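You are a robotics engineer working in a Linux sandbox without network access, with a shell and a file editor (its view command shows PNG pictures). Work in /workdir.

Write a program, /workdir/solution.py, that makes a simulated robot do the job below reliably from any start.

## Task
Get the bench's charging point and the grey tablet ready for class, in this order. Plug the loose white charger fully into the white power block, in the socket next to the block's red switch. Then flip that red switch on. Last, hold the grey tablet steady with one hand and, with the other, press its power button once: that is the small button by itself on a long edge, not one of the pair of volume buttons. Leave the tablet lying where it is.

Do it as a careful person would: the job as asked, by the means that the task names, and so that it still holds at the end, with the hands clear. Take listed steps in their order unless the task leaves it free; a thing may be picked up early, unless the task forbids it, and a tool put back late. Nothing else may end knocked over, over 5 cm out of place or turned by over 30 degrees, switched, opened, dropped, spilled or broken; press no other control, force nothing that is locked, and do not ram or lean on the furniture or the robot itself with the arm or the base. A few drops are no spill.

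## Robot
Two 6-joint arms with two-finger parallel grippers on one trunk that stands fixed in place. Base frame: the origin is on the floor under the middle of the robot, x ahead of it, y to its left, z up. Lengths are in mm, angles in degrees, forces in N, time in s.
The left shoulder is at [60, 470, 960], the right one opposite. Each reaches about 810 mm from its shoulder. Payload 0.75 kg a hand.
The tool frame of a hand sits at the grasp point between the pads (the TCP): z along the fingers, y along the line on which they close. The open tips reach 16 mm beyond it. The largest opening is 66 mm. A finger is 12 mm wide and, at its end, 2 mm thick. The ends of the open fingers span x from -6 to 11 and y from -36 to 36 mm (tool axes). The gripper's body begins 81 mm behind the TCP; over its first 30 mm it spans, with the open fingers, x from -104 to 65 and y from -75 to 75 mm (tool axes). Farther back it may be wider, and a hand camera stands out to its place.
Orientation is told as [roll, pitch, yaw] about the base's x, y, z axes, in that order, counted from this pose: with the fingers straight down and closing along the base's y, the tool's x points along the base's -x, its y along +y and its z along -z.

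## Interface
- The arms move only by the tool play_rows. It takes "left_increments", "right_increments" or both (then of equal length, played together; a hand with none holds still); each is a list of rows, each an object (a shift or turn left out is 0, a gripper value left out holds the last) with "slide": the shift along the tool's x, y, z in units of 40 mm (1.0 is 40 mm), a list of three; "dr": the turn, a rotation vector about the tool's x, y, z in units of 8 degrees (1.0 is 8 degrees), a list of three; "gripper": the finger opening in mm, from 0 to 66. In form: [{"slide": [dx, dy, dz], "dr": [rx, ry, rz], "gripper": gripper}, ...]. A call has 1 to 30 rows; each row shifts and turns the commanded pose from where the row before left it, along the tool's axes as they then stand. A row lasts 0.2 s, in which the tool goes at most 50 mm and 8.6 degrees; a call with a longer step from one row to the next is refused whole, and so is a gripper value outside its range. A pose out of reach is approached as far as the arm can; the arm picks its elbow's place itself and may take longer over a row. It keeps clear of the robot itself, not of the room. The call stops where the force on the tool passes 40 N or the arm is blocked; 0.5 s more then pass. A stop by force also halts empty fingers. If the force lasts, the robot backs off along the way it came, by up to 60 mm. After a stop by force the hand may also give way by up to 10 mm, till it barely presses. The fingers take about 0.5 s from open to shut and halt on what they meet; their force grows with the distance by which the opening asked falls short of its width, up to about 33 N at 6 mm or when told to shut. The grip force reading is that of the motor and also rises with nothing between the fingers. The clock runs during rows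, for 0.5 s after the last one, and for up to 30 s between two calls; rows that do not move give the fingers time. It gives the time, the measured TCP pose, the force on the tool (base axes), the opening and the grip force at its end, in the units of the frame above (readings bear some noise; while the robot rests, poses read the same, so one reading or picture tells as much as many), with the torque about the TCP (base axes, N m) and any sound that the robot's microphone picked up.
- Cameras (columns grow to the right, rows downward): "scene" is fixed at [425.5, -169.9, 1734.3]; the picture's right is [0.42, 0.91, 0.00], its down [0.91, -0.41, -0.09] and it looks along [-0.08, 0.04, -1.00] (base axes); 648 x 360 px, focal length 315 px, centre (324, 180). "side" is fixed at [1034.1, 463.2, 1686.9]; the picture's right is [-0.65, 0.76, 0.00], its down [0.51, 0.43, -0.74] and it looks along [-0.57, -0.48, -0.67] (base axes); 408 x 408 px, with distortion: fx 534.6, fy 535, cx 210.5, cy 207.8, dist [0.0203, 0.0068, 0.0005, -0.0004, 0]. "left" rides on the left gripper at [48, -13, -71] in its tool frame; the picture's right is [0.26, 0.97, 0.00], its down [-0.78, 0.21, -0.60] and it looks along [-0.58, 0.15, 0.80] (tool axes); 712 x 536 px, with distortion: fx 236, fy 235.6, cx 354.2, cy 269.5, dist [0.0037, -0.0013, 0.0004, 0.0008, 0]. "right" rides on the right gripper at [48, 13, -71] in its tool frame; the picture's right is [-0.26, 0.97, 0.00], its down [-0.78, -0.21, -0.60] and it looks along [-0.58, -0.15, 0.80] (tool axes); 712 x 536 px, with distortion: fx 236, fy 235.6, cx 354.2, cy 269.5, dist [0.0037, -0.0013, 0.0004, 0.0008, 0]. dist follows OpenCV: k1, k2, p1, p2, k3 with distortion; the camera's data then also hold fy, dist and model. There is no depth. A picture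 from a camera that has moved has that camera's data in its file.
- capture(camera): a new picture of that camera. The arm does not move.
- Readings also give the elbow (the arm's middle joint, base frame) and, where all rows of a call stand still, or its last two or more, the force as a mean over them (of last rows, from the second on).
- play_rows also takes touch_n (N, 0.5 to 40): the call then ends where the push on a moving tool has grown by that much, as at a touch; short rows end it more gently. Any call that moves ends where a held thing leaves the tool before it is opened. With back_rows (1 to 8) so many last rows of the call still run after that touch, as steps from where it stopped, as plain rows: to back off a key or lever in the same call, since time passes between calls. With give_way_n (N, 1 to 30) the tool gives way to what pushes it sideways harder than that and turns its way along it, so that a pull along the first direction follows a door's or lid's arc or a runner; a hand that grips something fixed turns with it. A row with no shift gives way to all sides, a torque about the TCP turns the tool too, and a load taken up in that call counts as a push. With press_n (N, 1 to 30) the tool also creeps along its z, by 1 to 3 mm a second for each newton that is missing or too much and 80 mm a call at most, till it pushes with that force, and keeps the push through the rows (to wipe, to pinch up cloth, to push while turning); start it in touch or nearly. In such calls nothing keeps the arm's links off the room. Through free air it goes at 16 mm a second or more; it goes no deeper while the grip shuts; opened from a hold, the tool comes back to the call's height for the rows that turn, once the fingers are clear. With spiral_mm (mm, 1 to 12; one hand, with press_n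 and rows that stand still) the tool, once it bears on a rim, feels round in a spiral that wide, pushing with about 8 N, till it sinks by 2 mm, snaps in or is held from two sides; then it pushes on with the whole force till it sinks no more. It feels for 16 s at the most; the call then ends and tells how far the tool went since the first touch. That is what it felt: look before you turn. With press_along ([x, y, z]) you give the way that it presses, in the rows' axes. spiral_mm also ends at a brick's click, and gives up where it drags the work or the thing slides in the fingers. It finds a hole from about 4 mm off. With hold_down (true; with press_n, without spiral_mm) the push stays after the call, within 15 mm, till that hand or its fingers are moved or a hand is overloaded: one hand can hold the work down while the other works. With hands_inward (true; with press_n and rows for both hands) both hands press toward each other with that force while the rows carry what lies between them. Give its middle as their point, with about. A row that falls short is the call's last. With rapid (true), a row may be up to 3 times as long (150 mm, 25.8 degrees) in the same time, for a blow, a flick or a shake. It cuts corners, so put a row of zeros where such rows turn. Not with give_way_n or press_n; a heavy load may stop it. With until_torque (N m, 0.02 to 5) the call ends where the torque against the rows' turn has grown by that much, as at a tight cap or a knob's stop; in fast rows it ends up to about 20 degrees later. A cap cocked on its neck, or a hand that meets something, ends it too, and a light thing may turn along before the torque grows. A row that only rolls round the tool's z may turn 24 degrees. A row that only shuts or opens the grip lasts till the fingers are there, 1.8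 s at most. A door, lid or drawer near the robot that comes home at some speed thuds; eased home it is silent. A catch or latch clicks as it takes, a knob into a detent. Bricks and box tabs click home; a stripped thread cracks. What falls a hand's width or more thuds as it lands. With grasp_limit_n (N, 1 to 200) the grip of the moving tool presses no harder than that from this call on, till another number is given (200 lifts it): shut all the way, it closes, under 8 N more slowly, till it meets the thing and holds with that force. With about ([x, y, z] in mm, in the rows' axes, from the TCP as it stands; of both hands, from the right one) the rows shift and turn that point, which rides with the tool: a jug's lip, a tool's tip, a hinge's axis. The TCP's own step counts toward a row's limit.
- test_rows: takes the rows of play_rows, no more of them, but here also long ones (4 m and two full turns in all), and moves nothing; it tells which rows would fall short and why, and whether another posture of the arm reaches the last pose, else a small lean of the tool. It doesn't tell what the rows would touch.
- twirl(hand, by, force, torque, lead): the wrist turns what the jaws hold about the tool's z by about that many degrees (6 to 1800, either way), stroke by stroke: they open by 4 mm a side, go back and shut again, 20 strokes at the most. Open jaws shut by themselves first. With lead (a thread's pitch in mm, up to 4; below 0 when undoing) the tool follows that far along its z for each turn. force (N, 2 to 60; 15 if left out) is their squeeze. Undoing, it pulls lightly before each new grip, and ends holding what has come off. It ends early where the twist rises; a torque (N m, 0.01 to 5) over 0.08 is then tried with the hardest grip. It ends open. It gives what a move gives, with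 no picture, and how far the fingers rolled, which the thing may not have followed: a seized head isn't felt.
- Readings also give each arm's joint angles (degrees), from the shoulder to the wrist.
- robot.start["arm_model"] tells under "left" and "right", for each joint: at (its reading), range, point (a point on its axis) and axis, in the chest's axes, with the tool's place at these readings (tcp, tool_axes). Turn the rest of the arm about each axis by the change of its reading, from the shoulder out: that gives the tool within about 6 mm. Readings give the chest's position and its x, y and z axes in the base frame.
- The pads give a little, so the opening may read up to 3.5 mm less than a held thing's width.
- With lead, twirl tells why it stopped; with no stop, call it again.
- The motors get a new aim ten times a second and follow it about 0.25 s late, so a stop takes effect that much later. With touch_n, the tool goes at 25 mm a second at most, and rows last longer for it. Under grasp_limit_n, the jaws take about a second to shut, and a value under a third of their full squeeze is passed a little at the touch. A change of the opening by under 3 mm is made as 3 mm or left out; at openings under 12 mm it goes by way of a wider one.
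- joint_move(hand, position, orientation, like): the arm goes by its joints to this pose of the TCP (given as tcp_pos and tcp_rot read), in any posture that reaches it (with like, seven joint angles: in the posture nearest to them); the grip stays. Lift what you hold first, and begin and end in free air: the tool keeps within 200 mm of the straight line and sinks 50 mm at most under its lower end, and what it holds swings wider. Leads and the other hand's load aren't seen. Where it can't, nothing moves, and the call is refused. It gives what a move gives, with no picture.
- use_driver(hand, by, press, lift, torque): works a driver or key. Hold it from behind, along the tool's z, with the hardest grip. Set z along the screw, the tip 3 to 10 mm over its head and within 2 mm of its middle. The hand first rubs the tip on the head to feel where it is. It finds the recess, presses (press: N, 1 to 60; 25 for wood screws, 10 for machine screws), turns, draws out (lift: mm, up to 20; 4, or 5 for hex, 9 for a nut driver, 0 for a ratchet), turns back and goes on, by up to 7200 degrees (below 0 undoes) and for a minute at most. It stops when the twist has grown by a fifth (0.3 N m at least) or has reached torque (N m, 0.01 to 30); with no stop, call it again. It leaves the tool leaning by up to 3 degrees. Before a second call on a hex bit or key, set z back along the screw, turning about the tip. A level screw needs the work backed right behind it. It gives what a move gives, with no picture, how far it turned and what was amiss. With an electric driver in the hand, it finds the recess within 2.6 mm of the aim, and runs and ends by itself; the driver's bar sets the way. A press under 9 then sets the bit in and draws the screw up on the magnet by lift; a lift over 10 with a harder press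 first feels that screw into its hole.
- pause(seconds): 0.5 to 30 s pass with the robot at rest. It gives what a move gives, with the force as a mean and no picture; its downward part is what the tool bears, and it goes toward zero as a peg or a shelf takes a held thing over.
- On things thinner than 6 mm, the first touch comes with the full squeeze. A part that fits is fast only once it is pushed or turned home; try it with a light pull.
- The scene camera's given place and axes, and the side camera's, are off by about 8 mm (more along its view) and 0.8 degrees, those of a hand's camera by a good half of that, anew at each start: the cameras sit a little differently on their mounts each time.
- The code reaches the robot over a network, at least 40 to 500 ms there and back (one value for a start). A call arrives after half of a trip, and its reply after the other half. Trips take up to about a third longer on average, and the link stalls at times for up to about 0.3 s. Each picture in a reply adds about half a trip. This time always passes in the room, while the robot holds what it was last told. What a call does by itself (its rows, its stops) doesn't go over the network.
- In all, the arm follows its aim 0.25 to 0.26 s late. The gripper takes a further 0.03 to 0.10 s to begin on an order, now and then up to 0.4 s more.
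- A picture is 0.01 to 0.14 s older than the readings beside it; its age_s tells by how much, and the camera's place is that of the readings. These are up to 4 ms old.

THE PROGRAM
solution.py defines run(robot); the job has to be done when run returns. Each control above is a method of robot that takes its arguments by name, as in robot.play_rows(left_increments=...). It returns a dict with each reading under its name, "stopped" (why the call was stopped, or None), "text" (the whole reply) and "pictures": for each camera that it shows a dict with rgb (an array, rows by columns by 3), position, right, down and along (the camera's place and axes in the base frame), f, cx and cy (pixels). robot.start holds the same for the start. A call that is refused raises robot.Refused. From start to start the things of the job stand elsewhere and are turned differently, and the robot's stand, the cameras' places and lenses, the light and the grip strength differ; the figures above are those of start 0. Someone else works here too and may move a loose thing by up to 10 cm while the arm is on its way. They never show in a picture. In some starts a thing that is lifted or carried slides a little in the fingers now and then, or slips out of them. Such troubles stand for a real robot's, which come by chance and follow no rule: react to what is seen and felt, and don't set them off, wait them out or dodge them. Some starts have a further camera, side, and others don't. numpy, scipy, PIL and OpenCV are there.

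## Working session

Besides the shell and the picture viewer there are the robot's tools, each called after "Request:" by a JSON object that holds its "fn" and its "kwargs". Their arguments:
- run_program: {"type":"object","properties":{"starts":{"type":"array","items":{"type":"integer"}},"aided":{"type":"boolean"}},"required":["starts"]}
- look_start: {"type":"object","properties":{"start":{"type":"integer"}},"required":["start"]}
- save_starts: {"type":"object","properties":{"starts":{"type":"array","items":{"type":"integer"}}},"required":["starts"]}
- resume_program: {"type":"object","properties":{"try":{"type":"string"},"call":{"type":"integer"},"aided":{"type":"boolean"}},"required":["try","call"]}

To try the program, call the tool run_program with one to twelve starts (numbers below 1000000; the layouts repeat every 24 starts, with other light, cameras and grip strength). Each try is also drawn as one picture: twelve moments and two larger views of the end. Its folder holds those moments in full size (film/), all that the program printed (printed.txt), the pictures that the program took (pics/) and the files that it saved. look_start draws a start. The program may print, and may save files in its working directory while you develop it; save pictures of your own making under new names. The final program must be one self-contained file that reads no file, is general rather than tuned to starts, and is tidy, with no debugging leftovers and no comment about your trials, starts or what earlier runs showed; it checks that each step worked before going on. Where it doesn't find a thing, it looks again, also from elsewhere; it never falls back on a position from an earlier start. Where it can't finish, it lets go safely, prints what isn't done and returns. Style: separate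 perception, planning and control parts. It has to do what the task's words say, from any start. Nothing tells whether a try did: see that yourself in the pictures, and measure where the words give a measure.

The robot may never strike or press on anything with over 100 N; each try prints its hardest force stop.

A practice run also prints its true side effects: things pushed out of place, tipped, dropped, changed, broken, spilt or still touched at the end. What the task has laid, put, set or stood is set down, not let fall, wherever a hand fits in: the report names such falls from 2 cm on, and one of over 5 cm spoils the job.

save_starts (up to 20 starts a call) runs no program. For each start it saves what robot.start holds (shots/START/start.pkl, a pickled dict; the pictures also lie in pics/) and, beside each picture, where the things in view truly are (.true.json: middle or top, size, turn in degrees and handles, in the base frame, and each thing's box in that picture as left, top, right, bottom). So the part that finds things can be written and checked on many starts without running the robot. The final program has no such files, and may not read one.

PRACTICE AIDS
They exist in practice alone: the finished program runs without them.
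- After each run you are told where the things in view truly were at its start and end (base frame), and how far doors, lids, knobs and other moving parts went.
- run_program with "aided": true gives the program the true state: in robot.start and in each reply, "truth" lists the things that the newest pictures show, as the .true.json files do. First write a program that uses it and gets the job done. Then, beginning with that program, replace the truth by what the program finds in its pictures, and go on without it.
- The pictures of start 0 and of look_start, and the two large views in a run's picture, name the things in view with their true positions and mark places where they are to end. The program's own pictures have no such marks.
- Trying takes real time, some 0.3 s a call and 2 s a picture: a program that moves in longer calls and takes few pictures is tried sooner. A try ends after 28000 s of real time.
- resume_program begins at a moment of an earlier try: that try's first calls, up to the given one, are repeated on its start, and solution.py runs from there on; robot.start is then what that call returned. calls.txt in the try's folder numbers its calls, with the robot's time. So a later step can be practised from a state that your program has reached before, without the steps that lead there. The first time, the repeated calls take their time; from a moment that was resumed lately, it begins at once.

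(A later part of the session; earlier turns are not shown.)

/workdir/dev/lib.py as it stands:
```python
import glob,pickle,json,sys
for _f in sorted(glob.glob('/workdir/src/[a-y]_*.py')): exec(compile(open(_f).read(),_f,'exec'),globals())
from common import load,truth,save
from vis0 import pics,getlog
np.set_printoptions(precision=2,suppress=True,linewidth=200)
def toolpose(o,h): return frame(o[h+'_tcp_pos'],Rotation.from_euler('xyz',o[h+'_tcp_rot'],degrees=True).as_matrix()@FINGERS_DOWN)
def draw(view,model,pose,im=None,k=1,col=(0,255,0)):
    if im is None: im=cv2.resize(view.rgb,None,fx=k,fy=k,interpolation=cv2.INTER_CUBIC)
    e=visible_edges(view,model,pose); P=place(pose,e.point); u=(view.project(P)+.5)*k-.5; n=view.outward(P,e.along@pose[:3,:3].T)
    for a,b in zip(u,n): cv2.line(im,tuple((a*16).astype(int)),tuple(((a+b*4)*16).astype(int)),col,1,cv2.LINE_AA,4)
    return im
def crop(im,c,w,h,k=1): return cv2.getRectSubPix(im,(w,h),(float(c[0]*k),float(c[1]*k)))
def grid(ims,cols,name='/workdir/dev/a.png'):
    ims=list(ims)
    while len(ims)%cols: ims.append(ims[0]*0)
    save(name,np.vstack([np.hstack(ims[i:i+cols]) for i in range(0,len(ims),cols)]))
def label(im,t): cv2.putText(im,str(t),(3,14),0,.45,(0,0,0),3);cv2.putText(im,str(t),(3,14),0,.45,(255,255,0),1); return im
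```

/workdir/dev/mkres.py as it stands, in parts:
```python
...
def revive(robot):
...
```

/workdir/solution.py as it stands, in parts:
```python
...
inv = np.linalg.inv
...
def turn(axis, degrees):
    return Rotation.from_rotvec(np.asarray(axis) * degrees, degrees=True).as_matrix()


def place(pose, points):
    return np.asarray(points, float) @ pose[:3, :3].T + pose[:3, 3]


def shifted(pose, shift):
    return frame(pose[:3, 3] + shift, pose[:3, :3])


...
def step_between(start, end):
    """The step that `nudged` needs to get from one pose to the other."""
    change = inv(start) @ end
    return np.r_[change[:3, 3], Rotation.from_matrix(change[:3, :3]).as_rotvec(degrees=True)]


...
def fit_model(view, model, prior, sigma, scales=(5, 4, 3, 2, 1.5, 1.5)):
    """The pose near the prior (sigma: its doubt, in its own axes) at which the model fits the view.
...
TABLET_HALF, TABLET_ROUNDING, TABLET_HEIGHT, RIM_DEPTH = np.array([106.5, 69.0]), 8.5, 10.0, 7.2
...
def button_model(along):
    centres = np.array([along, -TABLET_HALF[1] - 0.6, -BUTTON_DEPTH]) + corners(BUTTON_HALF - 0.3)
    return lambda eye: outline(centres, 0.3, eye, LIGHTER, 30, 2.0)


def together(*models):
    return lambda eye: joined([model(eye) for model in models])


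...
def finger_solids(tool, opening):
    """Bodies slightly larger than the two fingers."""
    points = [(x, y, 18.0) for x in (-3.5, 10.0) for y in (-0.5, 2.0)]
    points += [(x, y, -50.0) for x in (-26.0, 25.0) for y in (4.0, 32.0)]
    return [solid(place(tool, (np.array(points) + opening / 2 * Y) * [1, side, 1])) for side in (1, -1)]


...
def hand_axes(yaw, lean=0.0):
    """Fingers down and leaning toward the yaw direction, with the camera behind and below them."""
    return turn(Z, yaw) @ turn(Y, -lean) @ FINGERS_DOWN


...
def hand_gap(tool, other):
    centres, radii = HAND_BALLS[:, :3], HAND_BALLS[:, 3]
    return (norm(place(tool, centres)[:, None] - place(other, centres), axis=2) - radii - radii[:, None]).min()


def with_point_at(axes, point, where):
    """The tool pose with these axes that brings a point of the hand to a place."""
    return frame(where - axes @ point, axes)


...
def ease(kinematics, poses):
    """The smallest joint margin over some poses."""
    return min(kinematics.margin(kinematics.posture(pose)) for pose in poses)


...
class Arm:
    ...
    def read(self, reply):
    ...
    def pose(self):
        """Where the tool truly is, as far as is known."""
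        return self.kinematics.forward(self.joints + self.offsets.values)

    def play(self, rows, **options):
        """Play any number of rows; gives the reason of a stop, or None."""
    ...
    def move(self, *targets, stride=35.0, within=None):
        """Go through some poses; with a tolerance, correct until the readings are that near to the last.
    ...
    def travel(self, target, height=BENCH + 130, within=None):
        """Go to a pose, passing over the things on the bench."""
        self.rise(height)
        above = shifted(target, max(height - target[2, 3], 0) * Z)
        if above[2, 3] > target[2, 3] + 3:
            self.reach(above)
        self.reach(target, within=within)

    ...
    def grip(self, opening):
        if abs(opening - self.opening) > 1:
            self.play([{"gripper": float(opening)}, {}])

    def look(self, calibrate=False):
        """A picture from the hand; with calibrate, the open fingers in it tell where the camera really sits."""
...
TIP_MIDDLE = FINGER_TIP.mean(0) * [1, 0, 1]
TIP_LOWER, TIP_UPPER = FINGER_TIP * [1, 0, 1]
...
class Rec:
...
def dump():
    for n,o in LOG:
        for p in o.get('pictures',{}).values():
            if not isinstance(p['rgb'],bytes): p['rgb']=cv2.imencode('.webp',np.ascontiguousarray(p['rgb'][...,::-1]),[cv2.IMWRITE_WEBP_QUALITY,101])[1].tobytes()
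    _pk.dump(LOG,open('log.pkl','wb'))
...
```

Request:
{"fn": "resume_program", "kwargs": {"try": "032_start100", "call": 100}}

```text
start 100: the program ran to its end; ended at 247 s after 97 calls; force stops 0; side effects: tablet is still touched; picture: runs/035_start100/film.png
truly, at the start (base frame, mm): charger middle [325.0, -144.0, 736.0], turned 146.0 degrees; desk socket middle [577.0, -285.0, 746.0], turned -90.0 degrees; power block switch middle [497.0, -280.0, 748.0], turned to -12.0 degrees (shut -12.0, open 12.0); tablet middle [290.0, 70.0, 710.0], turned 90.0 degrees; grey tablet power button middle [368.0, 2.0, 712.0], slid to -0.0 (shut 0.0, open 0.0); charging plug middle [415.0, 51.0, 708.0], turned 0.0 degrees; charging lead middle [505.0, -117.0, 710.0]; spray bottle trigger middle [730.0, 13.0, 930.0], turned to -0.0 degrees (shut 0.0, open 20.0); spray bottle middle [730.0, 50.0, 840.0], turned 90.0 degrees
truly, at the end (base frame, mm): charger middle [577.0, -285.0, 771.0], turned -90.0 degrees; desk socket middle [577.0, -285.0, 746.0], turned -90.0 degrees; power block switch middle [497.0, -280.0, 748.0], turned to 11.9 degrees (shut -12.0, open 12.0); tablet middle [293.0, 67.0, 710.0], turned 91.0 degrees; grey tablet power button middle [372.0, 0.0, 712.0], slid to -0.0 (shut 0.0, open 0.0); charging plug middle [415.0, 51.0, 708.0], turned -3.0 degrees; charging lead middle [541.0, -100.0, 714.0]; spray bottle middle [730.0, 50.0, 840.0], turned 90.0 degrees; spray bottle trigger middle [730.0, 13.0, 930.0], turned to -0.0 degrees (shut 0.0, open 20.0); highlighter middle [671.0, 265.0, 713.0], turned 95.0 degrees; highlighter cap middle [716.0, 270.0, 713.0], turned 95.0 degrees; pen middle [680.0, 325.0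, 710.0], turned -4.0 degrees
truly, parts that move: power block switch turns from -12 (shut) to 12 (open) degrees: -12 at the start, -12 to 11.9 on the way, 11.9 at the end; grey tablet power button slides from 0 (shut) to 0 (open) mm: -0 at the start, -0 to -0 on the way, -0 at the end; spray bottle trigger turns from 0 (shut) to 20 (open) degrees: -0 at the start, -0 to -0 on the way, -0 at the end; grey tablet volume down button slides from 0 (shut) to 0 (open) mm: -0 at the start, -0 to -0 on the way, -0 at the end; grey tablet volume up button slides from 0 (shut) to 0 (open) mm: -0 at the start, -0 to -0 on the way, -0 at the end
8.66   0.61] [ 80.7 -68.5   0.5] 0 False []
   14.5 [  7.55  24.65 -23.58] [ 80.68 -67.48   1.38] [ 80.31 -67.21   1.38] 0 False []
   16.0 [  6.7   24.69 -21.11] [ 81.79 -67.09   1.9 ] [ 81.61 -66.94   1.93] 0 False []
   17.5 [  7.65  24.58 -20.44] [ 81.4  -65.72   3.  ] [ 81.24 -65.35   2.96] 0 False []
   19.0 [  7.4   24.67 -18.65] [ 82.05 -65.21   3.62] [ 81.73 -64.85   3.82] 0 False []
  out [ 78.39 -73.54  -0.92] 0 []
h -0.5 0.66 72 [ 78.53 -76.94  -4.52] 0 False
   4 [  6.63  24.79 -33.73] [ 78.82 -75.16  -3.74] [ 78.81 -74.91  -3.56] 0 False []
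   5.5 [  7.63  24.65 -33.32] [ 77.41 -73.04  -2.91] [ 77.85 -72.78  -2.61] 0 False []
   7.0 [  6.68  24.8  -30.71] [ 78.97 -72.97  -2.4 ] [ 79.12 -72.59  -2.36] 0 False []
   8.5 [  7.41  24.81 -30.06] [ 78.2  -71.88  -1.52] [ 78.37 -71.66  -1.24] 0 False []
   10.0 [  6.81  24.8  -27.97] [ 79.57 -71.68  -1.  ] [ 79.71 -71.35  -0.7 ] 0 False []
   11.5 [  7.29  24.76 -27.04] [ 79.09 -70.09  -0.06] [ 79.26 -69.84  -0.01] 0 False []
   13.0 [  7.04  24.77 -25.18] [ 79.86 -69.77   0.38] [ 79.87 -69.5    0.44] 0 False []
   14.5 [  6.87  24.83 -23.46] [ 80.53 -69.11   1.02] [ 80.4  -68.76   1.28] 0 False []
   16.0 [  6.94  24.93 -21.99] [ 81.1  -68.36   1.71] [ 80.92 -68.24   2.04] 0 False []
   17.5 [  6.99  24.86 -20.8 ] [ 81.53 -67.16   2.53] [ 82.07 -66.51   3.14] 0 False []
   19.0 [  6.83  24.57 -18.9 ] [ 82.67 -66.19   3.31] [ 82.53 -65.95   3.71] 0 False []
  out [ 78.56 -74.85  -0.4 ] 0 []
h -2.5 0.61 71 [ 78.84 -76.01  -6.66] 0 False
   4 [  8.2   24.96 -34.91] [ 79.17 -72.98  -5.8 ] [ 79.14 -72.98  -5.83] 0 False []
   5.5 [  7.89  24.87 -32.73] [ 79.23 -73.37  -5.93] [ 79.38 -73.59  -6.78] 0 False []
   7.0 [  8.01  24.77 -31.41] [ 78.94 -72.72  -5.78] [ 79.02 -72.75  -6.16] 0 False []
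   8.5 [  7.73  24.87 -29.6 ] [ 79.2  -72.64  -5.87] [ 79.14 -72.49  -5.92] 0 False []
   10.0 [  7.82  24.51 -28.4 ] [ 79.5  -71.13  -5.36] [ 80.29 -71.48  -5.6 ] 0 False []
   11.5 [  7.79  24.71 -26.64] [ 79.5  -70.79  -5.04] [ 79.8  -70.87  -5.17] 0 False []
   13.0 [  8.29  24.72 -25.84] [ 80.56 -70.52  -4.45] [ 80.82 -70.74  -4.46] 0 False []
   14.5 [  7.88  24.91 -23.77] [ 82.   -70.1   -3.83] [ 82.   -70.35  -4.26] 18 True []
  out [ 78.85 -76.08  -7.17] 9 []
h 0.5 0.67 72 [ 78.5  -76.83  -3.99] 9 True
   4 [  7.23  24.96 -34.1 ] [ 80.33 -74.09  -2.05] [ 80.1  -74.02  -1.78] 12 True []
   5.5 [  7.33  24.94 -32.68] [ 80.65 -72.98  -1.17] [ 80.79 -72.83  -1.26] 13 True []
  out [ 80.15 -75.75  -2.02] 9 []
```

```bash
cd /workdir; head -22 runs/035_start100/printed.txt; ls runs/035_start100/pics | head -70 | tr '\n' ' '
```

```text
tips [ 78.5 -70.5  -4. ] [144.7  -82.25   6.17] [ 77.43 -79.88  -7.85] [143.63 -91.63   2.32] 27.0284322182889
near 0.55 145 [ 4.29 -9.23 -0.36 -0.07 -3.09  1.48]
near 0.55 119 [ 0.42  1.32 -0.57 -1.01  1.36 -0.75]
near 0.84 88 [ 1.08 -2.39 -2.22  0.33  0.47 -0.27]
h -1.5 0.62 71 [ 78.63 -75.53  -4.63] 0 False
   4 [  7.42  24.42 -34.1 ] [ 79.34 -73.24  -3.34] [ 79.31 -72.92  -3.47] 0 False []
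   5.5 [  6.73  24.81 -31.35] [ 79.53 -73.33  -2.86] [ 79.2  -73.16  -2.74] 0 False []
   7.0 [  7.17  24.62 -30.62] [ 79.21 -71.42  -2.29] [ 78.93 -71.39  -2.11] 0 False []
   8.5 [  7.3   24.39 -29.33] [ 79.91 -70.24  -1.25] [ 79.76 -70.23  -1.05] 0 False []
   10.0 [  6.96  24.57 -27.25] [ 79.92 -69.89  -0.78] [ 79.96 -69.74  -0.77] 0 False []
   11.5 [  7.57  24.7  -26.51] [ 79.51 -68.64   0.09] [ 79.26 -68.66   0.13] 0 False []
   13.0 [  6.99  24.6  -24.43] [ 80.73 -68.66   0.61] [ 80.7 -68.5   0.5] 0 False []
   14.5 [  7.55  24.65 -23.58] [ 80.68 -67.48   1.38] [ 80.31 -67.21   1.38] 0 False []
   16.0 [  6.7   24.69 -21.11] [ 81.79 -67.09   1.9 ] [ 81.61 -66.94   1.93] 0 False []
   17.5 [  7.65  24.58 -20.44] [ 81.4  -65.72   3.  ] [ 81.24 -65.35   2.96] 0 False []
   19.0 [  7.4   24.67 -18.65] [ 82.05 -65.21   3.62] [ 81.73 -64.85   3.82] 0 False []
  out [ 78.39 -73.54  -0.92] 0 []
h -0.5 0.66 72 [ 78.53 -76.94  -4.52] 0 False
   4 [  6.63  24.79 -33.73] [ 78.82 -75.16  -3.74] [ 78.81 -74.91  -3.56] 0 False []
   5.5 [  7.63  24.65 -33.32] [ 77.41 -73.04  -2.91] [ 77.85 -72.78  -2.61] 0 False []
   7.0 [  6.68  24.8  -30.71] [ 78.97 -72.97  -2.4 ] [ 79.12 -72.59  -2.36] 0 False []
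   8.5 [  7.41  24.81 -30.06] [ 78.2  -71.88  -1.52] [ 78.37 -71.66  -1.24] 0 False []
129_right.json 129_right.png 131_right.json 131_right.png 134_right.json 134_right.png 140_right.json 140_right.png 142_right.json 142_right.png 144_right.json 144_right.png 146_right.json 146_right.png 148_right.json 148_right.png 150_right.json 150_right.png 153_right.json 153_right.png 155_right.json 155_right.png 157_right.json 157_right.png 159_right.json 159_right.png 161_right.json 161_right.png 163_right.json 163_right.png 165_right.json 165_right.png 170_right.json 170_right.png 172_right.json 172_right.png 174_right.json 174_right.png 176_right.json 176_right.png 178_right.json 178_right.png 180_right.json 180_right.png 182_right.json 182_right.png 184_right.json 184_right.png 187_right.json 187_right.png 189_right.json 189_right.png 191_right.json 191_right.png 193_right.json 193_right.png 195_right.json 195_right.png 198_right.json 198_right.png 200_right.json 200_right.png 202_right.json 202_right.png 205_right.json 205_right.png 207_right.json 207_right.png 209_right.json 209_right.png 
```

```bash
cd /workdir/dev; python3 - <<'E'
import cv2,numpy as np
ims=[cv2.imread('/workdir/runs/035_start100/pics/%d_right.png'%i) for i in (131,134,170,200)]
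cv2.imwrite('a.png',np.vstack([np.hstack(ims[:2]),np.hstack(ims[2:])]))
E
```

```text
(no output)
```

View /workdir/dev/a.png

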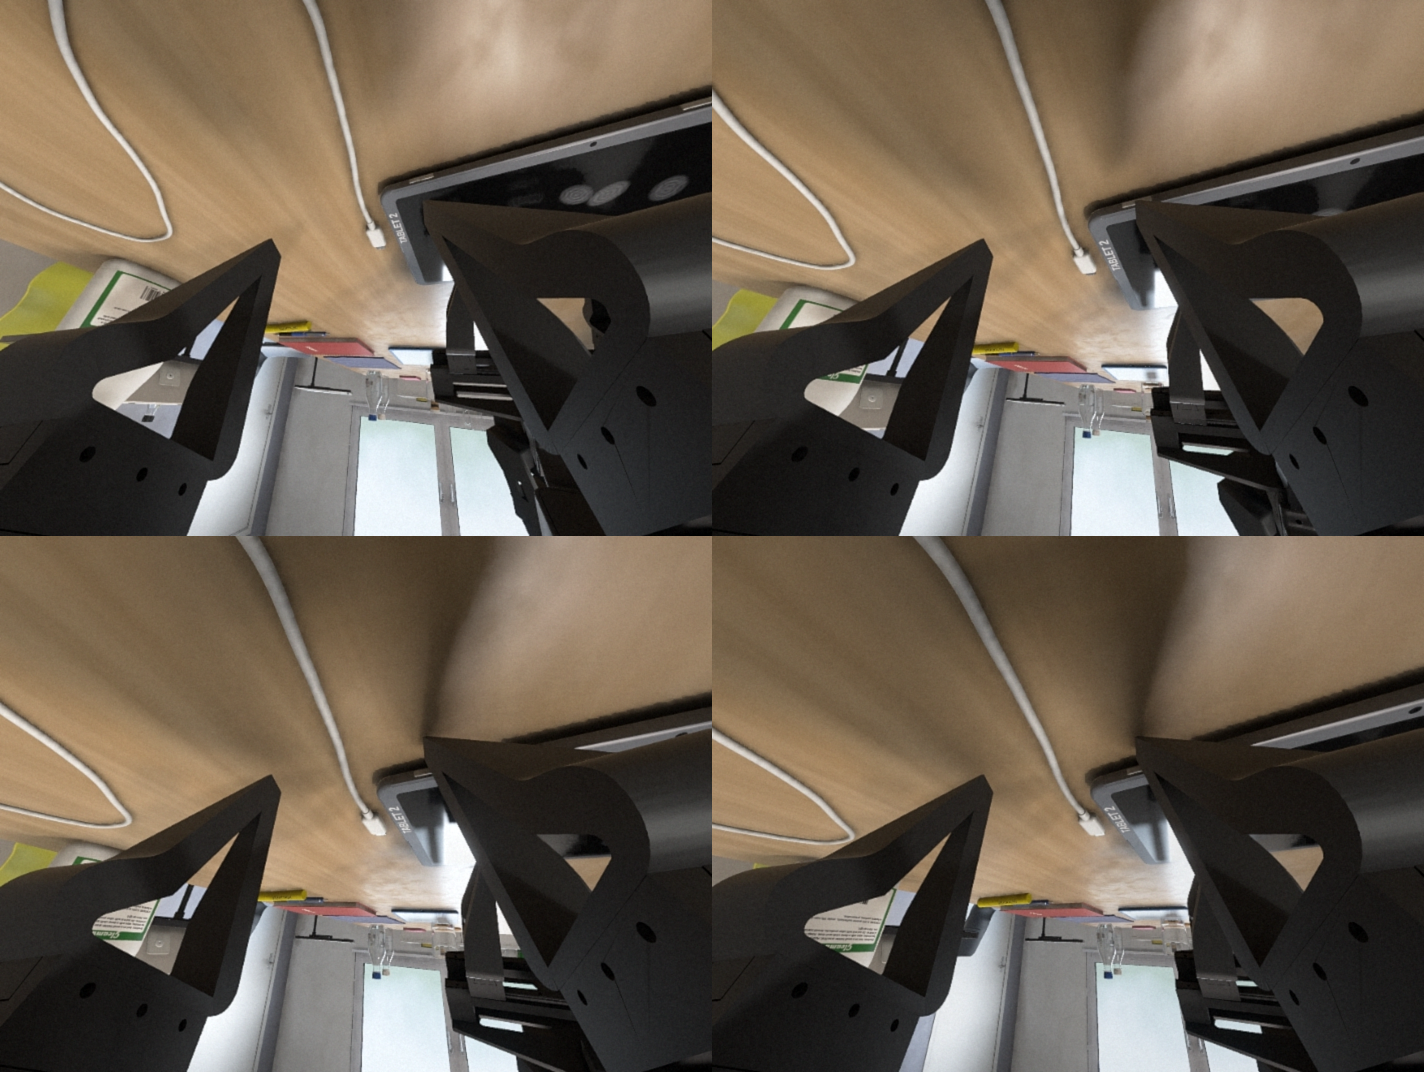

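```bash
cd /workdir/dev; cat > e14.py <<'E'
def run(robot):
    robot=Rec(robot); job=revive(robot); a=job.right; T=job.tablet; l=job.left
    def show(t): l.read(a.reply); print(t,a.reply['clock'],a.joints,place(inv(T)@a.pose,TIP_UPPER),a.opening,'L',l.pose[:3,3],l.force[2])
    a.move(shifted(a.pose,[0,-10,10])); show('moved')
    for i in range(4): a.read(robot.pause(seconds=0.5)); show('pause')
    for i in range(5): a.play([{}]); show('zero')
    for i in range(3): a.play([{}]*7); show('zero7')
    for i in range(5): a.play([{'gripper':60.-3*i}]); show('grip')
    for i in range(5): a.play([{'slide':[0,0.002,0]}]); show('tiny')
    for i in range(3): a.read(robot.pause(seconds=0.5)); show('pause')
    v=robot.capture(camera='left')
    dump()
E
python3 mkres.py 032_start100 115 e14.py; python3 -m py_compile ../solution.py
```

```text
(no output)
```

Request:
{"fn": "resume_program", "kwargs": {"try": "032_start100", "call": 115}}

```text
start 100: the program ran to its end; ended at 223 s after 27 calls; force stops 0; side effects: tablet is still touched; picture: runs/036_start100/film.png
truly, at the start (base frame, mm): charger middle [325.0, -144.0, 736.0], turned 146.0 degrees; desk socket middle [577.0, -285.0, 746.0], turned -90.0 degrees; power block switch middle [497.0, -280.0, 748.0], turned to -12.0 degrees (shut -12.0, open 12.0); tablet middle [290.0, 70.0, 710.0], turned 90.0 degrees; grey tablet power button middle [368.0, 2.0, 712.0], slid to -0.0 (shut 0.0, open 0.0); charging plug middle [415.0, 51.0, 708.0], turned 0.0 degrees; charging lead middle [505.0, -117.0, 710.0]; spray bottle trigger middle [730.0, 13.0, 930.0], turned to -0.0 degrees (shut 0.0, open 20.0); spray bottle middle [730.0, 50.0, 840.0], turned 90.0 degrees
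truly, at the end (base frame, mm): charger middle [577.0, -285.0, 771.0], turned -90.0 degrees; desk socket middle [577.0, -285.0, 746.0], turned -90.0 degrees; power block switch middle [497.0, -280.0, 748.0], turned to 11.9 degrees (shut -12.0, open 12.0); tablet middle [292.0, 67.0, 710.0], turned 91.0 degrees; grey tablet power button middle [371.0, -1.0, 712.0], slid to -0.0 (shut 0.0, open 0.0); charging plug middle [415.0, 51.0, 708.0], turned -3.0 degrees; grey tablet volume down button middle [259.0, -2.0, 712.0], slid to -0.0 (shut 0.0, open 0.0); grey tablet volume up button middle [237.0, -3.0, 712.0], slid to -0.0 (shut 0.0, open 0.0); charging lead middle [541.0, -100.0, 714.0]; spray bottle middle [730.0, 50.0, 840.0], turned 90.0 degrees; highlighter middle [671.0, 265.0, 713.0], turned 95.0 degrees; pen middle [680.0, 325.0, 710.0], turned -4.0 degrees; highlighter cap middle [716.0, 270.0, 713.0], turned 95.0 degrees
truly, parts that move: power block switch turns from -12 (shut) to 12 (open) degrees: -12 at the start, -12 to 11.9 on the way, 11.9 at the end; grey tablet power button slides from 0 (shut) to 0 (open) mm: -0 at the start, -0 to -0 on the way, -0 at the end; spray bottle trigger turns from 0 (shut) to 20 (open) degrees: -0 at the start, -0 to -0 on the way, -0 at the end; grey tablet volume down button slides from 0 (shut) to 0 (open) mm: -0 at the start, -0 to -0 on the way, -0 at the end; grey tablet volume up button slides from 0 (shut) to 0 (open) mm: -0 at the start, -0 to -0 on the way, -0 at the end
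87 733.95] 17.9
pause 198.2 [ 44.9   53.76  71.89  34.28  54.41 -64.52] [ 79.44 -86.64   8.4 ] 0.0 L [309.59  81.88 733.94] 22.2
zero 199.1 [ 44.92  53.68  72.    34.24  54.29 -64.48] [ 79.47 -86.63   8.59] 0.0 L [309.62  81.84 733.96] 18.9
zero 199.9 [ 44.91  53.68  72.    34.24  54.29 -64.49] [ 79.57 -86.74   8.59] 0.0 L [309.61  81.72 733.98] 22.1
zero 200.8 [ 44.91  53.65  72.    34.23  54.31 -64.48] [ 79.57 -86.74   8.79] 0.0 L [309.58  81.86 733.96] 19.9
zero 201.7 [ 44.9   53.64  71.98  34.21  54.34 -64.46] [ 79.67 -86.74   8.99] 0.0 L [309.6   81.83 733.97] 23.1
zero 202.6 [ 44.85  53.59  72.05  34.32  54.31 -64.6 ] [ 79.87 -86.82   9.31] 0.0 L [309.6   81.83 733.97] 20.3
zero7 204.7 [ 44.87  53.51  72.07  34.24  54.3  -64.61] [ 79.98 -86.82   9.8 ] 0.0 L [309.71  81.8  733.88] 22.4
zero7 206.7 [ 44.88  53.48  72.01  34.2   54.37 -64.53] [ 80.09 -86.63  10.4 ] 0.0 L [309.69  81.79 733.9 ] 22.7
zero7 208.8 [ 44.85  53.41  72.06  34.3   54.36 -64.63] [ 80.19 -86.5   10.91] 0.0 L [309.69  81.79 733.9 ] 16.1
grip 210.1 [ 44.88  53.38  72.05  34.23  54.28 -64.56] [ 80.42 -86.3   11.1 ] 59.7 L [309.69  81.79 733.9 ] 22.7
grip 211.4 [ 44.86  53.37  72.01  34.21  54.34 -64.53] [ 80.63 -86.31  11.4 ] 56.7 L [309.79  81.8  733.9 ] 21.9
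grip 212.3 [ 44.85  53.39  71.93  34.17  54.44 -64.58] [ 80.71 -86.32  11.6 ] 53.7 L [309.79  81.8  733.9 ] 21.7
grip 213.7 [ 44.82  53.37  71.94  34.28  54.42 -64.69] [ 80.91 -86.2   11.81] 50.7 L [309.79  81.8  733.9 ] 22.2
grip 215.1 [ 44.84  53.35  71.91  34.19  54.42 -64.69] [ 81.13 -86.11  12.11] 47.7 L [309.79  81.8  733.9 ] 22.6
tiny 215.9 [ 44.84  53.33  71.91  34.19  54.42 -64.68] [ 81.13 -86.11  12.21] 47.7 L [309.79  81.8  733.9 ] 22.7
tiny 216.8 [ 44.83  53.31  71.94  34.19  54.42 -64.69] [ 81.13 -86.21  12.31] 47.7 L [309.79  81.8  733.9 ] 22.4
tiny 217.7 [ 44.82  53.27  71.97  34.18  54.43 -64.7 ] [ 81.13 -86.31  12.51] 47.7 L [309.79  81.8  733.9 ] 21.4
tiny 218.6 [ 44.8   53.22  72.06  34.3   54.37 -64.83] [ 81.13 -86.28  12.72] 47.7 L [309.79  81.8  733.9 ] 22.1
tiny 219.5 [ 44.8   53.21  72.06  34.3   54.38 -64.83] [ 81.13 -86.28  12.82] 47.7 L [309.79  81.8  733.9 ] 22.9
pause 220.6 [ 44.79  53.19  72.09  34.3   54.38 -64.83] [ 81.13 -86.38  12.92] 47.7 L [309.79  81.8  733.9 ] 16.1
pause 221.8 [ 44.79  53.14  72.1   34.29  54.41 -64.81] [ 81.13 -86.38  13.32] 47.7 L [309.79  81.8  733.9 ] 22.0
pause 223.0 [ 44.78  53.12  72.08  34.27  54.44 -64.79] [ 81.23 -86.38  13.52] 47.7 L [309.79  81.8  733.9 ] 22.1
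```

```bash
cd /workdir/dev; ls ../runs/036_start100/pics | tail -3; cp ../runs/036_start100/pics/$(ls ../runs/036_start100/pics | grep left.png | tail -1) a.png; grep -h -A12 'grey tablet power' ../shots/0/pics/000_scene.true.json | head -40
```

```text
171_left.json
171_left.png
{"time_s": 0.0, "things": [{"name": "charger", "centre": [291.0, -62.0, 736.0], "size": [44.0, 30.0, 63.0], "yaw": -65.0, "tilt": 0, "foot_top_z": [705.0, 768.0], "box": [333, 149, 348, 166]}, {"name": "desk socket", "centre": [627.0, -285.0, 746.0], "size": [84.0, 84.0, 20.0], "yaw": -90.0, "tilt": 0, "foot_top_z": [736.0, 756.0], "box": [301, 269, 337, 306]}, {"name": "power block switch", "centre": [547.0, -280.0, 748.0], "handles": [[546.0, -280.0, 754.0]], "moves": "turns", "axis": [0.0, 1.0, 0.0], "pivot": [547.0, -280.0, 747.0], "now": -12.0, "shut_open": [-12.0, 12.0], "box": [305, 256, 316, 269]}, {"name": "tablet", "centre": [340.0, 70.0, 710.0], "size": [138.0, 10.0, 213.0], "yaw": 90.0, "tilt": 90, "foot_top_z": [705.0, 715.0], "box": [351, 122, 415, 194]}, {"name": "grey tablet power button", "centre": [418.0, 2.0, 712.0], "handles": [[418.0, 0.0, 712.0]], "moves": "slides", "axis": [0.0, 1.0, 0.0], "now": -0.0, "shut_open": [0.0, 0.0]}, {"name": "charging plug", "centre": [465.0, 51.0, 708.0], "size": [12.0, 7.0, 30.0], "yaw": 0.0, "tilt": 90, "foot_top_z": [705.0, 712.0], "box": [388, 191, 398, 197]}, {"name": "charging lead", "centre": [452.0, -59.0, 711.0], "corners": [[593.0, -57.0, 707.0], [282.0, -1.0, 731.0], [272.0, -19.0, 751.0], [455.0, -133.0, 707.0]], "top_z": 752.0, "box": [338, 145, 388, 246]}]}
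```

View /workdir/dev/a.png

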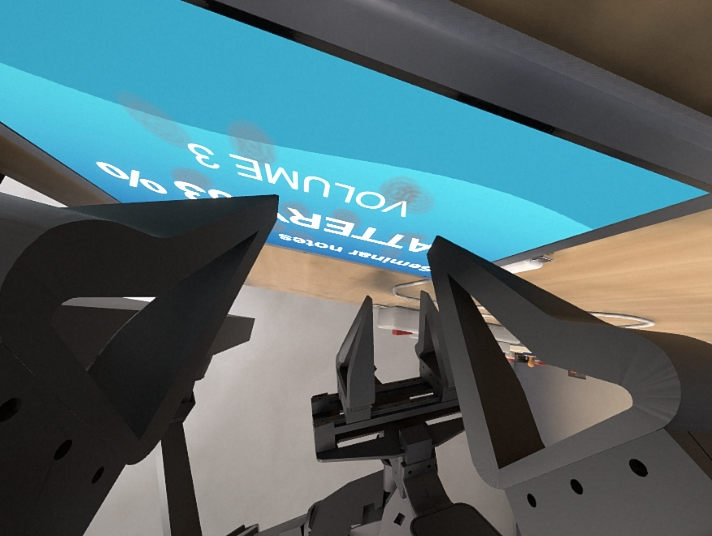

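```bash
cd /workdir/dev; cat > e15.py <<'E'
def bl(view):
    r=view.rgb.astype(int); return int(((r[...,2]-r[...,0]>70)&(r[...,1]-r[...,0]>40)).mean()*1000)
def run(robot):
    robot=Rec(robot); job=revive(robot); arm=job.right; holder=job.left; button=78.5; self=job
    face = np.array([button, -TABLET_HALF[1] - 1.2, 0])
    tip=TIP_MIDDLE-33*Y
    for lean in (10,0,-5,-10,-15):
        tool=with_point_at(turn(X,10)@hand_axes(0,lean),tip,face)
        print(lean,hand_gap(self.tablet@tool,holder.pose),ease(arm.kinematics,[self.tablet@tool]))
    tool=with_point_at(turn(X,10)@hand_axes(0,-10),tip,face)
    def before(distance, height=0.0): return self.tablet @ shifted(tool, [0, -distance, height])
    def sight(doubt):
        view = arm.look()
        view.blockers += finger_solids(holder.pose, holder.opening)
        fit = fit_model(view, together(tablet_model, button_model(button)), self.tablet, doubt)
        return view,fit
    def at(T): return place(inv(T)@arm.pose,TIP_MIDDLE-arm.opening/2*Y)
    arm.travel(before(35, 95))
    for distance, height, doubt in ((35, 95, [10, 10, 6, 2, 2, 4]), (12, 45, [3, 3, 3, 1, 1, 1.5]), (7, 12, [2, 2, 2, 0.5, 0.5, 0.7])):
        arm.move(before(distance, height), stride=20.0, within=1 + height / 10)
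        view,fit=sight(doubt); print('near',round(fit.support,2),fit.seen,step_between(self.tablet,fit.pose),fit.spread)
        self.tablet = fit.pose
    for h in (-5.5,-7.5,-9,-4,-3):
        arm.move(before(5,h), stride=6.0, within=1.2)
        view,fit=sight([1,1,1,.3,.3,.5]); self.tablet=fit.pose; was=bl(holder.look())>50
        print('h',h,round(fit.support,2),fit.seen,at(fit.pose),was)
        for w in (60,57,54,51,48,45,42):
            arm.heard=[]; holder.heard=[]
            arm.play([{'gripper':float(w)}],grasp_limit_n=7.0)
            b=bl(holder.look())
            print('  ',w,arm.opening,arm.reply['right_gripper_force'],at(self.tablet),b,arm.heard,holder.heard)
            if (b>50)!=was: break
        arm.heard=[]
        arm.grip(66.)
        print('  out',at(self.tablet),bl(holder.look()),arm.heard)
    dump()
E
python3 mkres.py 032_start100 100 e15.py; python3 -m py_compile ../solution.py
```

```text
(no output)
```

Request:
{"fn": "resume_program", "kwargs": {"try": "032_start100", "call": 100}}

```text
start 100: the program ran to its end; ended at 245 s after 92 calls; force stops 0; side effects: tablet is still touched; picture: runs/037_start100/film.png
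truly, at the start (base frame, mm): charger middle [325.0, -144.0, 736.0], turned 146.0 degrees; desk socket middle [577.0, -285.0, 746.0], turned -90.0 degrees; power block switch middle [497.0, -280.0, 748.0], turned to -12.0 degrees (shut -12.0, open 12.0); tablet middle [290.0, 70.0, 710.0], turned 90.0 degrees; grey tablet power button middle [368.0, 2.0, 712.0], slid to -0.0 (shut 0.0, open 0.0); charging plug middle [415.0, 51.0, 708.0], turned 0.0 degrees; charging lead middle [505.0, -117.0, 710.0]; spray bottle trigger middle [730.0, 13.0, 930.0], turned to -0.0 degrees (shut 0.0, open 20.0); spray bottle middle [730.0, 50.0, 840.0], turned 90.0 degrees
truly, at the end (base frame, mm): charger middle [577.0, -285.0, 771.0], turned -90.0 degrees; desk socket middle [577.0, -285.0, 746.0], turned -90.0 degrees; power block switch middle [497.0, -280.0, 748.0], turned to 11.9 degrees (shut -12.0, open 12.0); tablet middle [293.0, 67.0, 710.0], turned 92.0 degrees; grey tablet power button middle [373.0, 1.0, 712.0], slid to -0.0 (shut 0.0, open 0.0); charging plug middle [415.0, 51.0, 708.0], turned -3.0 degrees; charging lead middle [541.0, -100.0, 714.0]; spray bottle middle [730.0, 50.0, 840.0], turned 90.0 degrees; highlighter middle [671.0, 265.0, 713.0], turned 95.0 degrees; highlighter cap middle [716.0, 270.0, 713.0], turned 95.0 degrees; pen middle [680.0, 325.0, 710.0], turned -4.0 degrees
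truly, parts that move: power block switch turns from -12 (shut) to 12 (open) degrees: -12 at the start, -12 to 11.9 on the way, 11.9 at the end; grey tablet power button slides from 0 (shut) to 0 (open) mm: -0 at the start, -0 to -0 on the way, -0 at the end; spray bottle trigger turns from 0 (shut) to 20 (open) degrees: -0 at the start, -0 to -0 on the way, -0 at the end; grey tablet volume down button slides from 0 (shut) to 0 (open) mm: -0 at the start, -0 to -0 on the way, -0 at the end
10 -18.406455579737354 13.650056901508378
0 -1.3760176945918374 9.27227951091777
-5 7.936170711210963 6.058474641452683
-10 17.47144739510901 1.7833792397559591
-15 21.234846661387877 -4.865036438542333
near 0.93 121 [ 6.7  -9.21 -2.15  0.69 -0.98  1.  ] [0.49 0.13 1.04 0.91 0.68 0.12]
near 0.97 110 [-0.22 -0.75  0.72  0.17 -0.24 -0.01] [0.34 0.2  0.67 0.59 0.63 0.14]
near 0.88 101 [ 0.06 -0.55 -0.65  0.06  0.03  0.19] [0.36 0.19 0.48 0.42 0.42 0.17]
h -5.5 0.66 96 [ 78.03 -74.25  -4.77] False
   60 59.7 0.0 [ 78.59 -72.5   -4.47] 0 [] []
   57 56.7 0.1 [ 78.64 -70.79  -3.86] 0 [] []
   54 53.7 0.0 [ 78.6  -70.14  -4.47] 264 ['click'] []
  out [ 78.83 -76.71  -6.93] 264 []
h -7.5 0.69 96 [ 77.65 -74.67  -8.84] True
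   60 61.5 0.0 [ 77.78 -74.1   -9.19] 264 [] []
   57 58.5 0.1 [ 77.72 -72.83  -9.04] 263 [] []
   54 53.7 0.1 [ 77.52 -70.32  -8.59] 263 [] []
   51 50.4 0.1 [ 77.87 -69.28  -7.63] 262 [] []
   48 48.3 1.4 [ 78.37 -68.69  -7.23] 264 [] []
   45 46.8 4.7 [ 78.62 -68.33  -7.15] 0 ['click'] []
  out [ 78.5  -77.86  -8.97] 0 []
h -9 0.51 95 [ 77.36 -75.66  -6.73] False
   60 59.7 0.0 [ 77.21 -73.46  -6.46] 0 [] []
   57 56.7 0.0 [ 77.65 -72.3   -6.01] 0 [] []
   54 53.7 0.1 [ 77.67 -70.96  -5.5 ] 0 [] []
   51 50.7 0.0 [ 77.95 -69.73  -5.02] 0 [] []
   48 48.0 0.1 [ 78.29 -69.46  -4.49] 265 ['click'] []
  out [ 78.32 -77.31  -5.88] 265 []
h -4 0.67 96 [ 78.45 -75.55  -4.68] True
   60 60.0 0.0 [ 78.1  -73.61  -5.04] 266 [] []
   57 57.0 0.0 [ 79.18 -72.4   -4.97] 266 [] []
   54 54.0 0.0 [ 78.76 -70.34  -4.69] 266 [] []
   51 51.0 0.2 [ 79.39 -69.56  -4.66] 0 ['click'] []
  out [ 79.5  -77.78  -5.97] 0 []
h -3 0.71 95 [ 77.1  -76.57  -3.97] False
   60 60.0 0.1 [ 77.05 -73.5   -3.16] 0 [] []
   57 57.0 0.1 [ 76.66 -72.54  -3.15] 0 [] []
   54 54.0 0.0 [ 76.62 -70.95  -2.5 ] 0 [] []
   51 51.3 0.1 [ 77.07 -69.97  -2.15] 266 [] []
  out [ 77.02 -76.98  -3.14] 266 []
```

```bash
cd /workdir; head -24 runs/037_start100/printed.txt
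```

```text
10 -18.406455579737354 13.650056901508378
0 -1.3760176945918374 9.27227951091777
-5 7.936170711210963 6.058474641452683
-10 17.47144739510901 1.7833792397559591
-15 21.234846661387877 -4.865036438542333
near 0.93 121 [ 6.7  -9.21 -2.15  0.69 -0.98  1.  ] [0.49 0.13 1.04 0.91 0.68 0.12]
near 0.97 110 [-0.22 -0.75  0.72  0.17 -0.24 -0.01] [0.34 0.2  0.67 0.59 0.63 0.14]
near 0.88 101 [ 0.06 -0.55 -0.65  0.06  0.03  0.19] [0.36 0.19 0.48 0.42 0.42 0.17]
h -5.5 0.66 96 [ 78.03 -74.25  -4.77] False
   60 59.7 0.0 [ 78.59 -72.5   -4.47] 0 [] []
   57 56.7 0.1 [ 78.64 -70.79  -3.86] 0 [] []
   54 53.7 0.0 [ 78.6  -70.14  -4.47] 264 ['click'] []
  out [ 78.83 -76.71  -6.93] 264 []
h -7.5 0.69 96 [ 77.65 -74.67  -8.84] True
   60 61.5 0.0 [ 77.78 -74.1   -9.19] 264 [] []
   57 58.5 0.1 [ 77.72 -72.83  -9.04] 263 [] []
   54 53.7 0.1 [ 77.52 -70.32  -8.59] 263 [] []
   51 50.4 0.1 [ 77.87 -69.28  -7.63] 262 [] []
   48 48.3 1.4 [ 78.37 -68.69  -7.23] 264 [] []
   45 46.8 4.7 [ 78.62 -68.33  -7.15] 0 ['click'] []
  out [ 78.5  -77.86  -8.97] 0 []
h -9 0.51 95 [ 77.36 -75.66  -6.73] False
   60 59.7 0.0 [ 77.21 -73.46  -6.46] 0 [] []
   57 56.7 0.0 [ 77.65 -72.3   -6.01] 0 [] []
```

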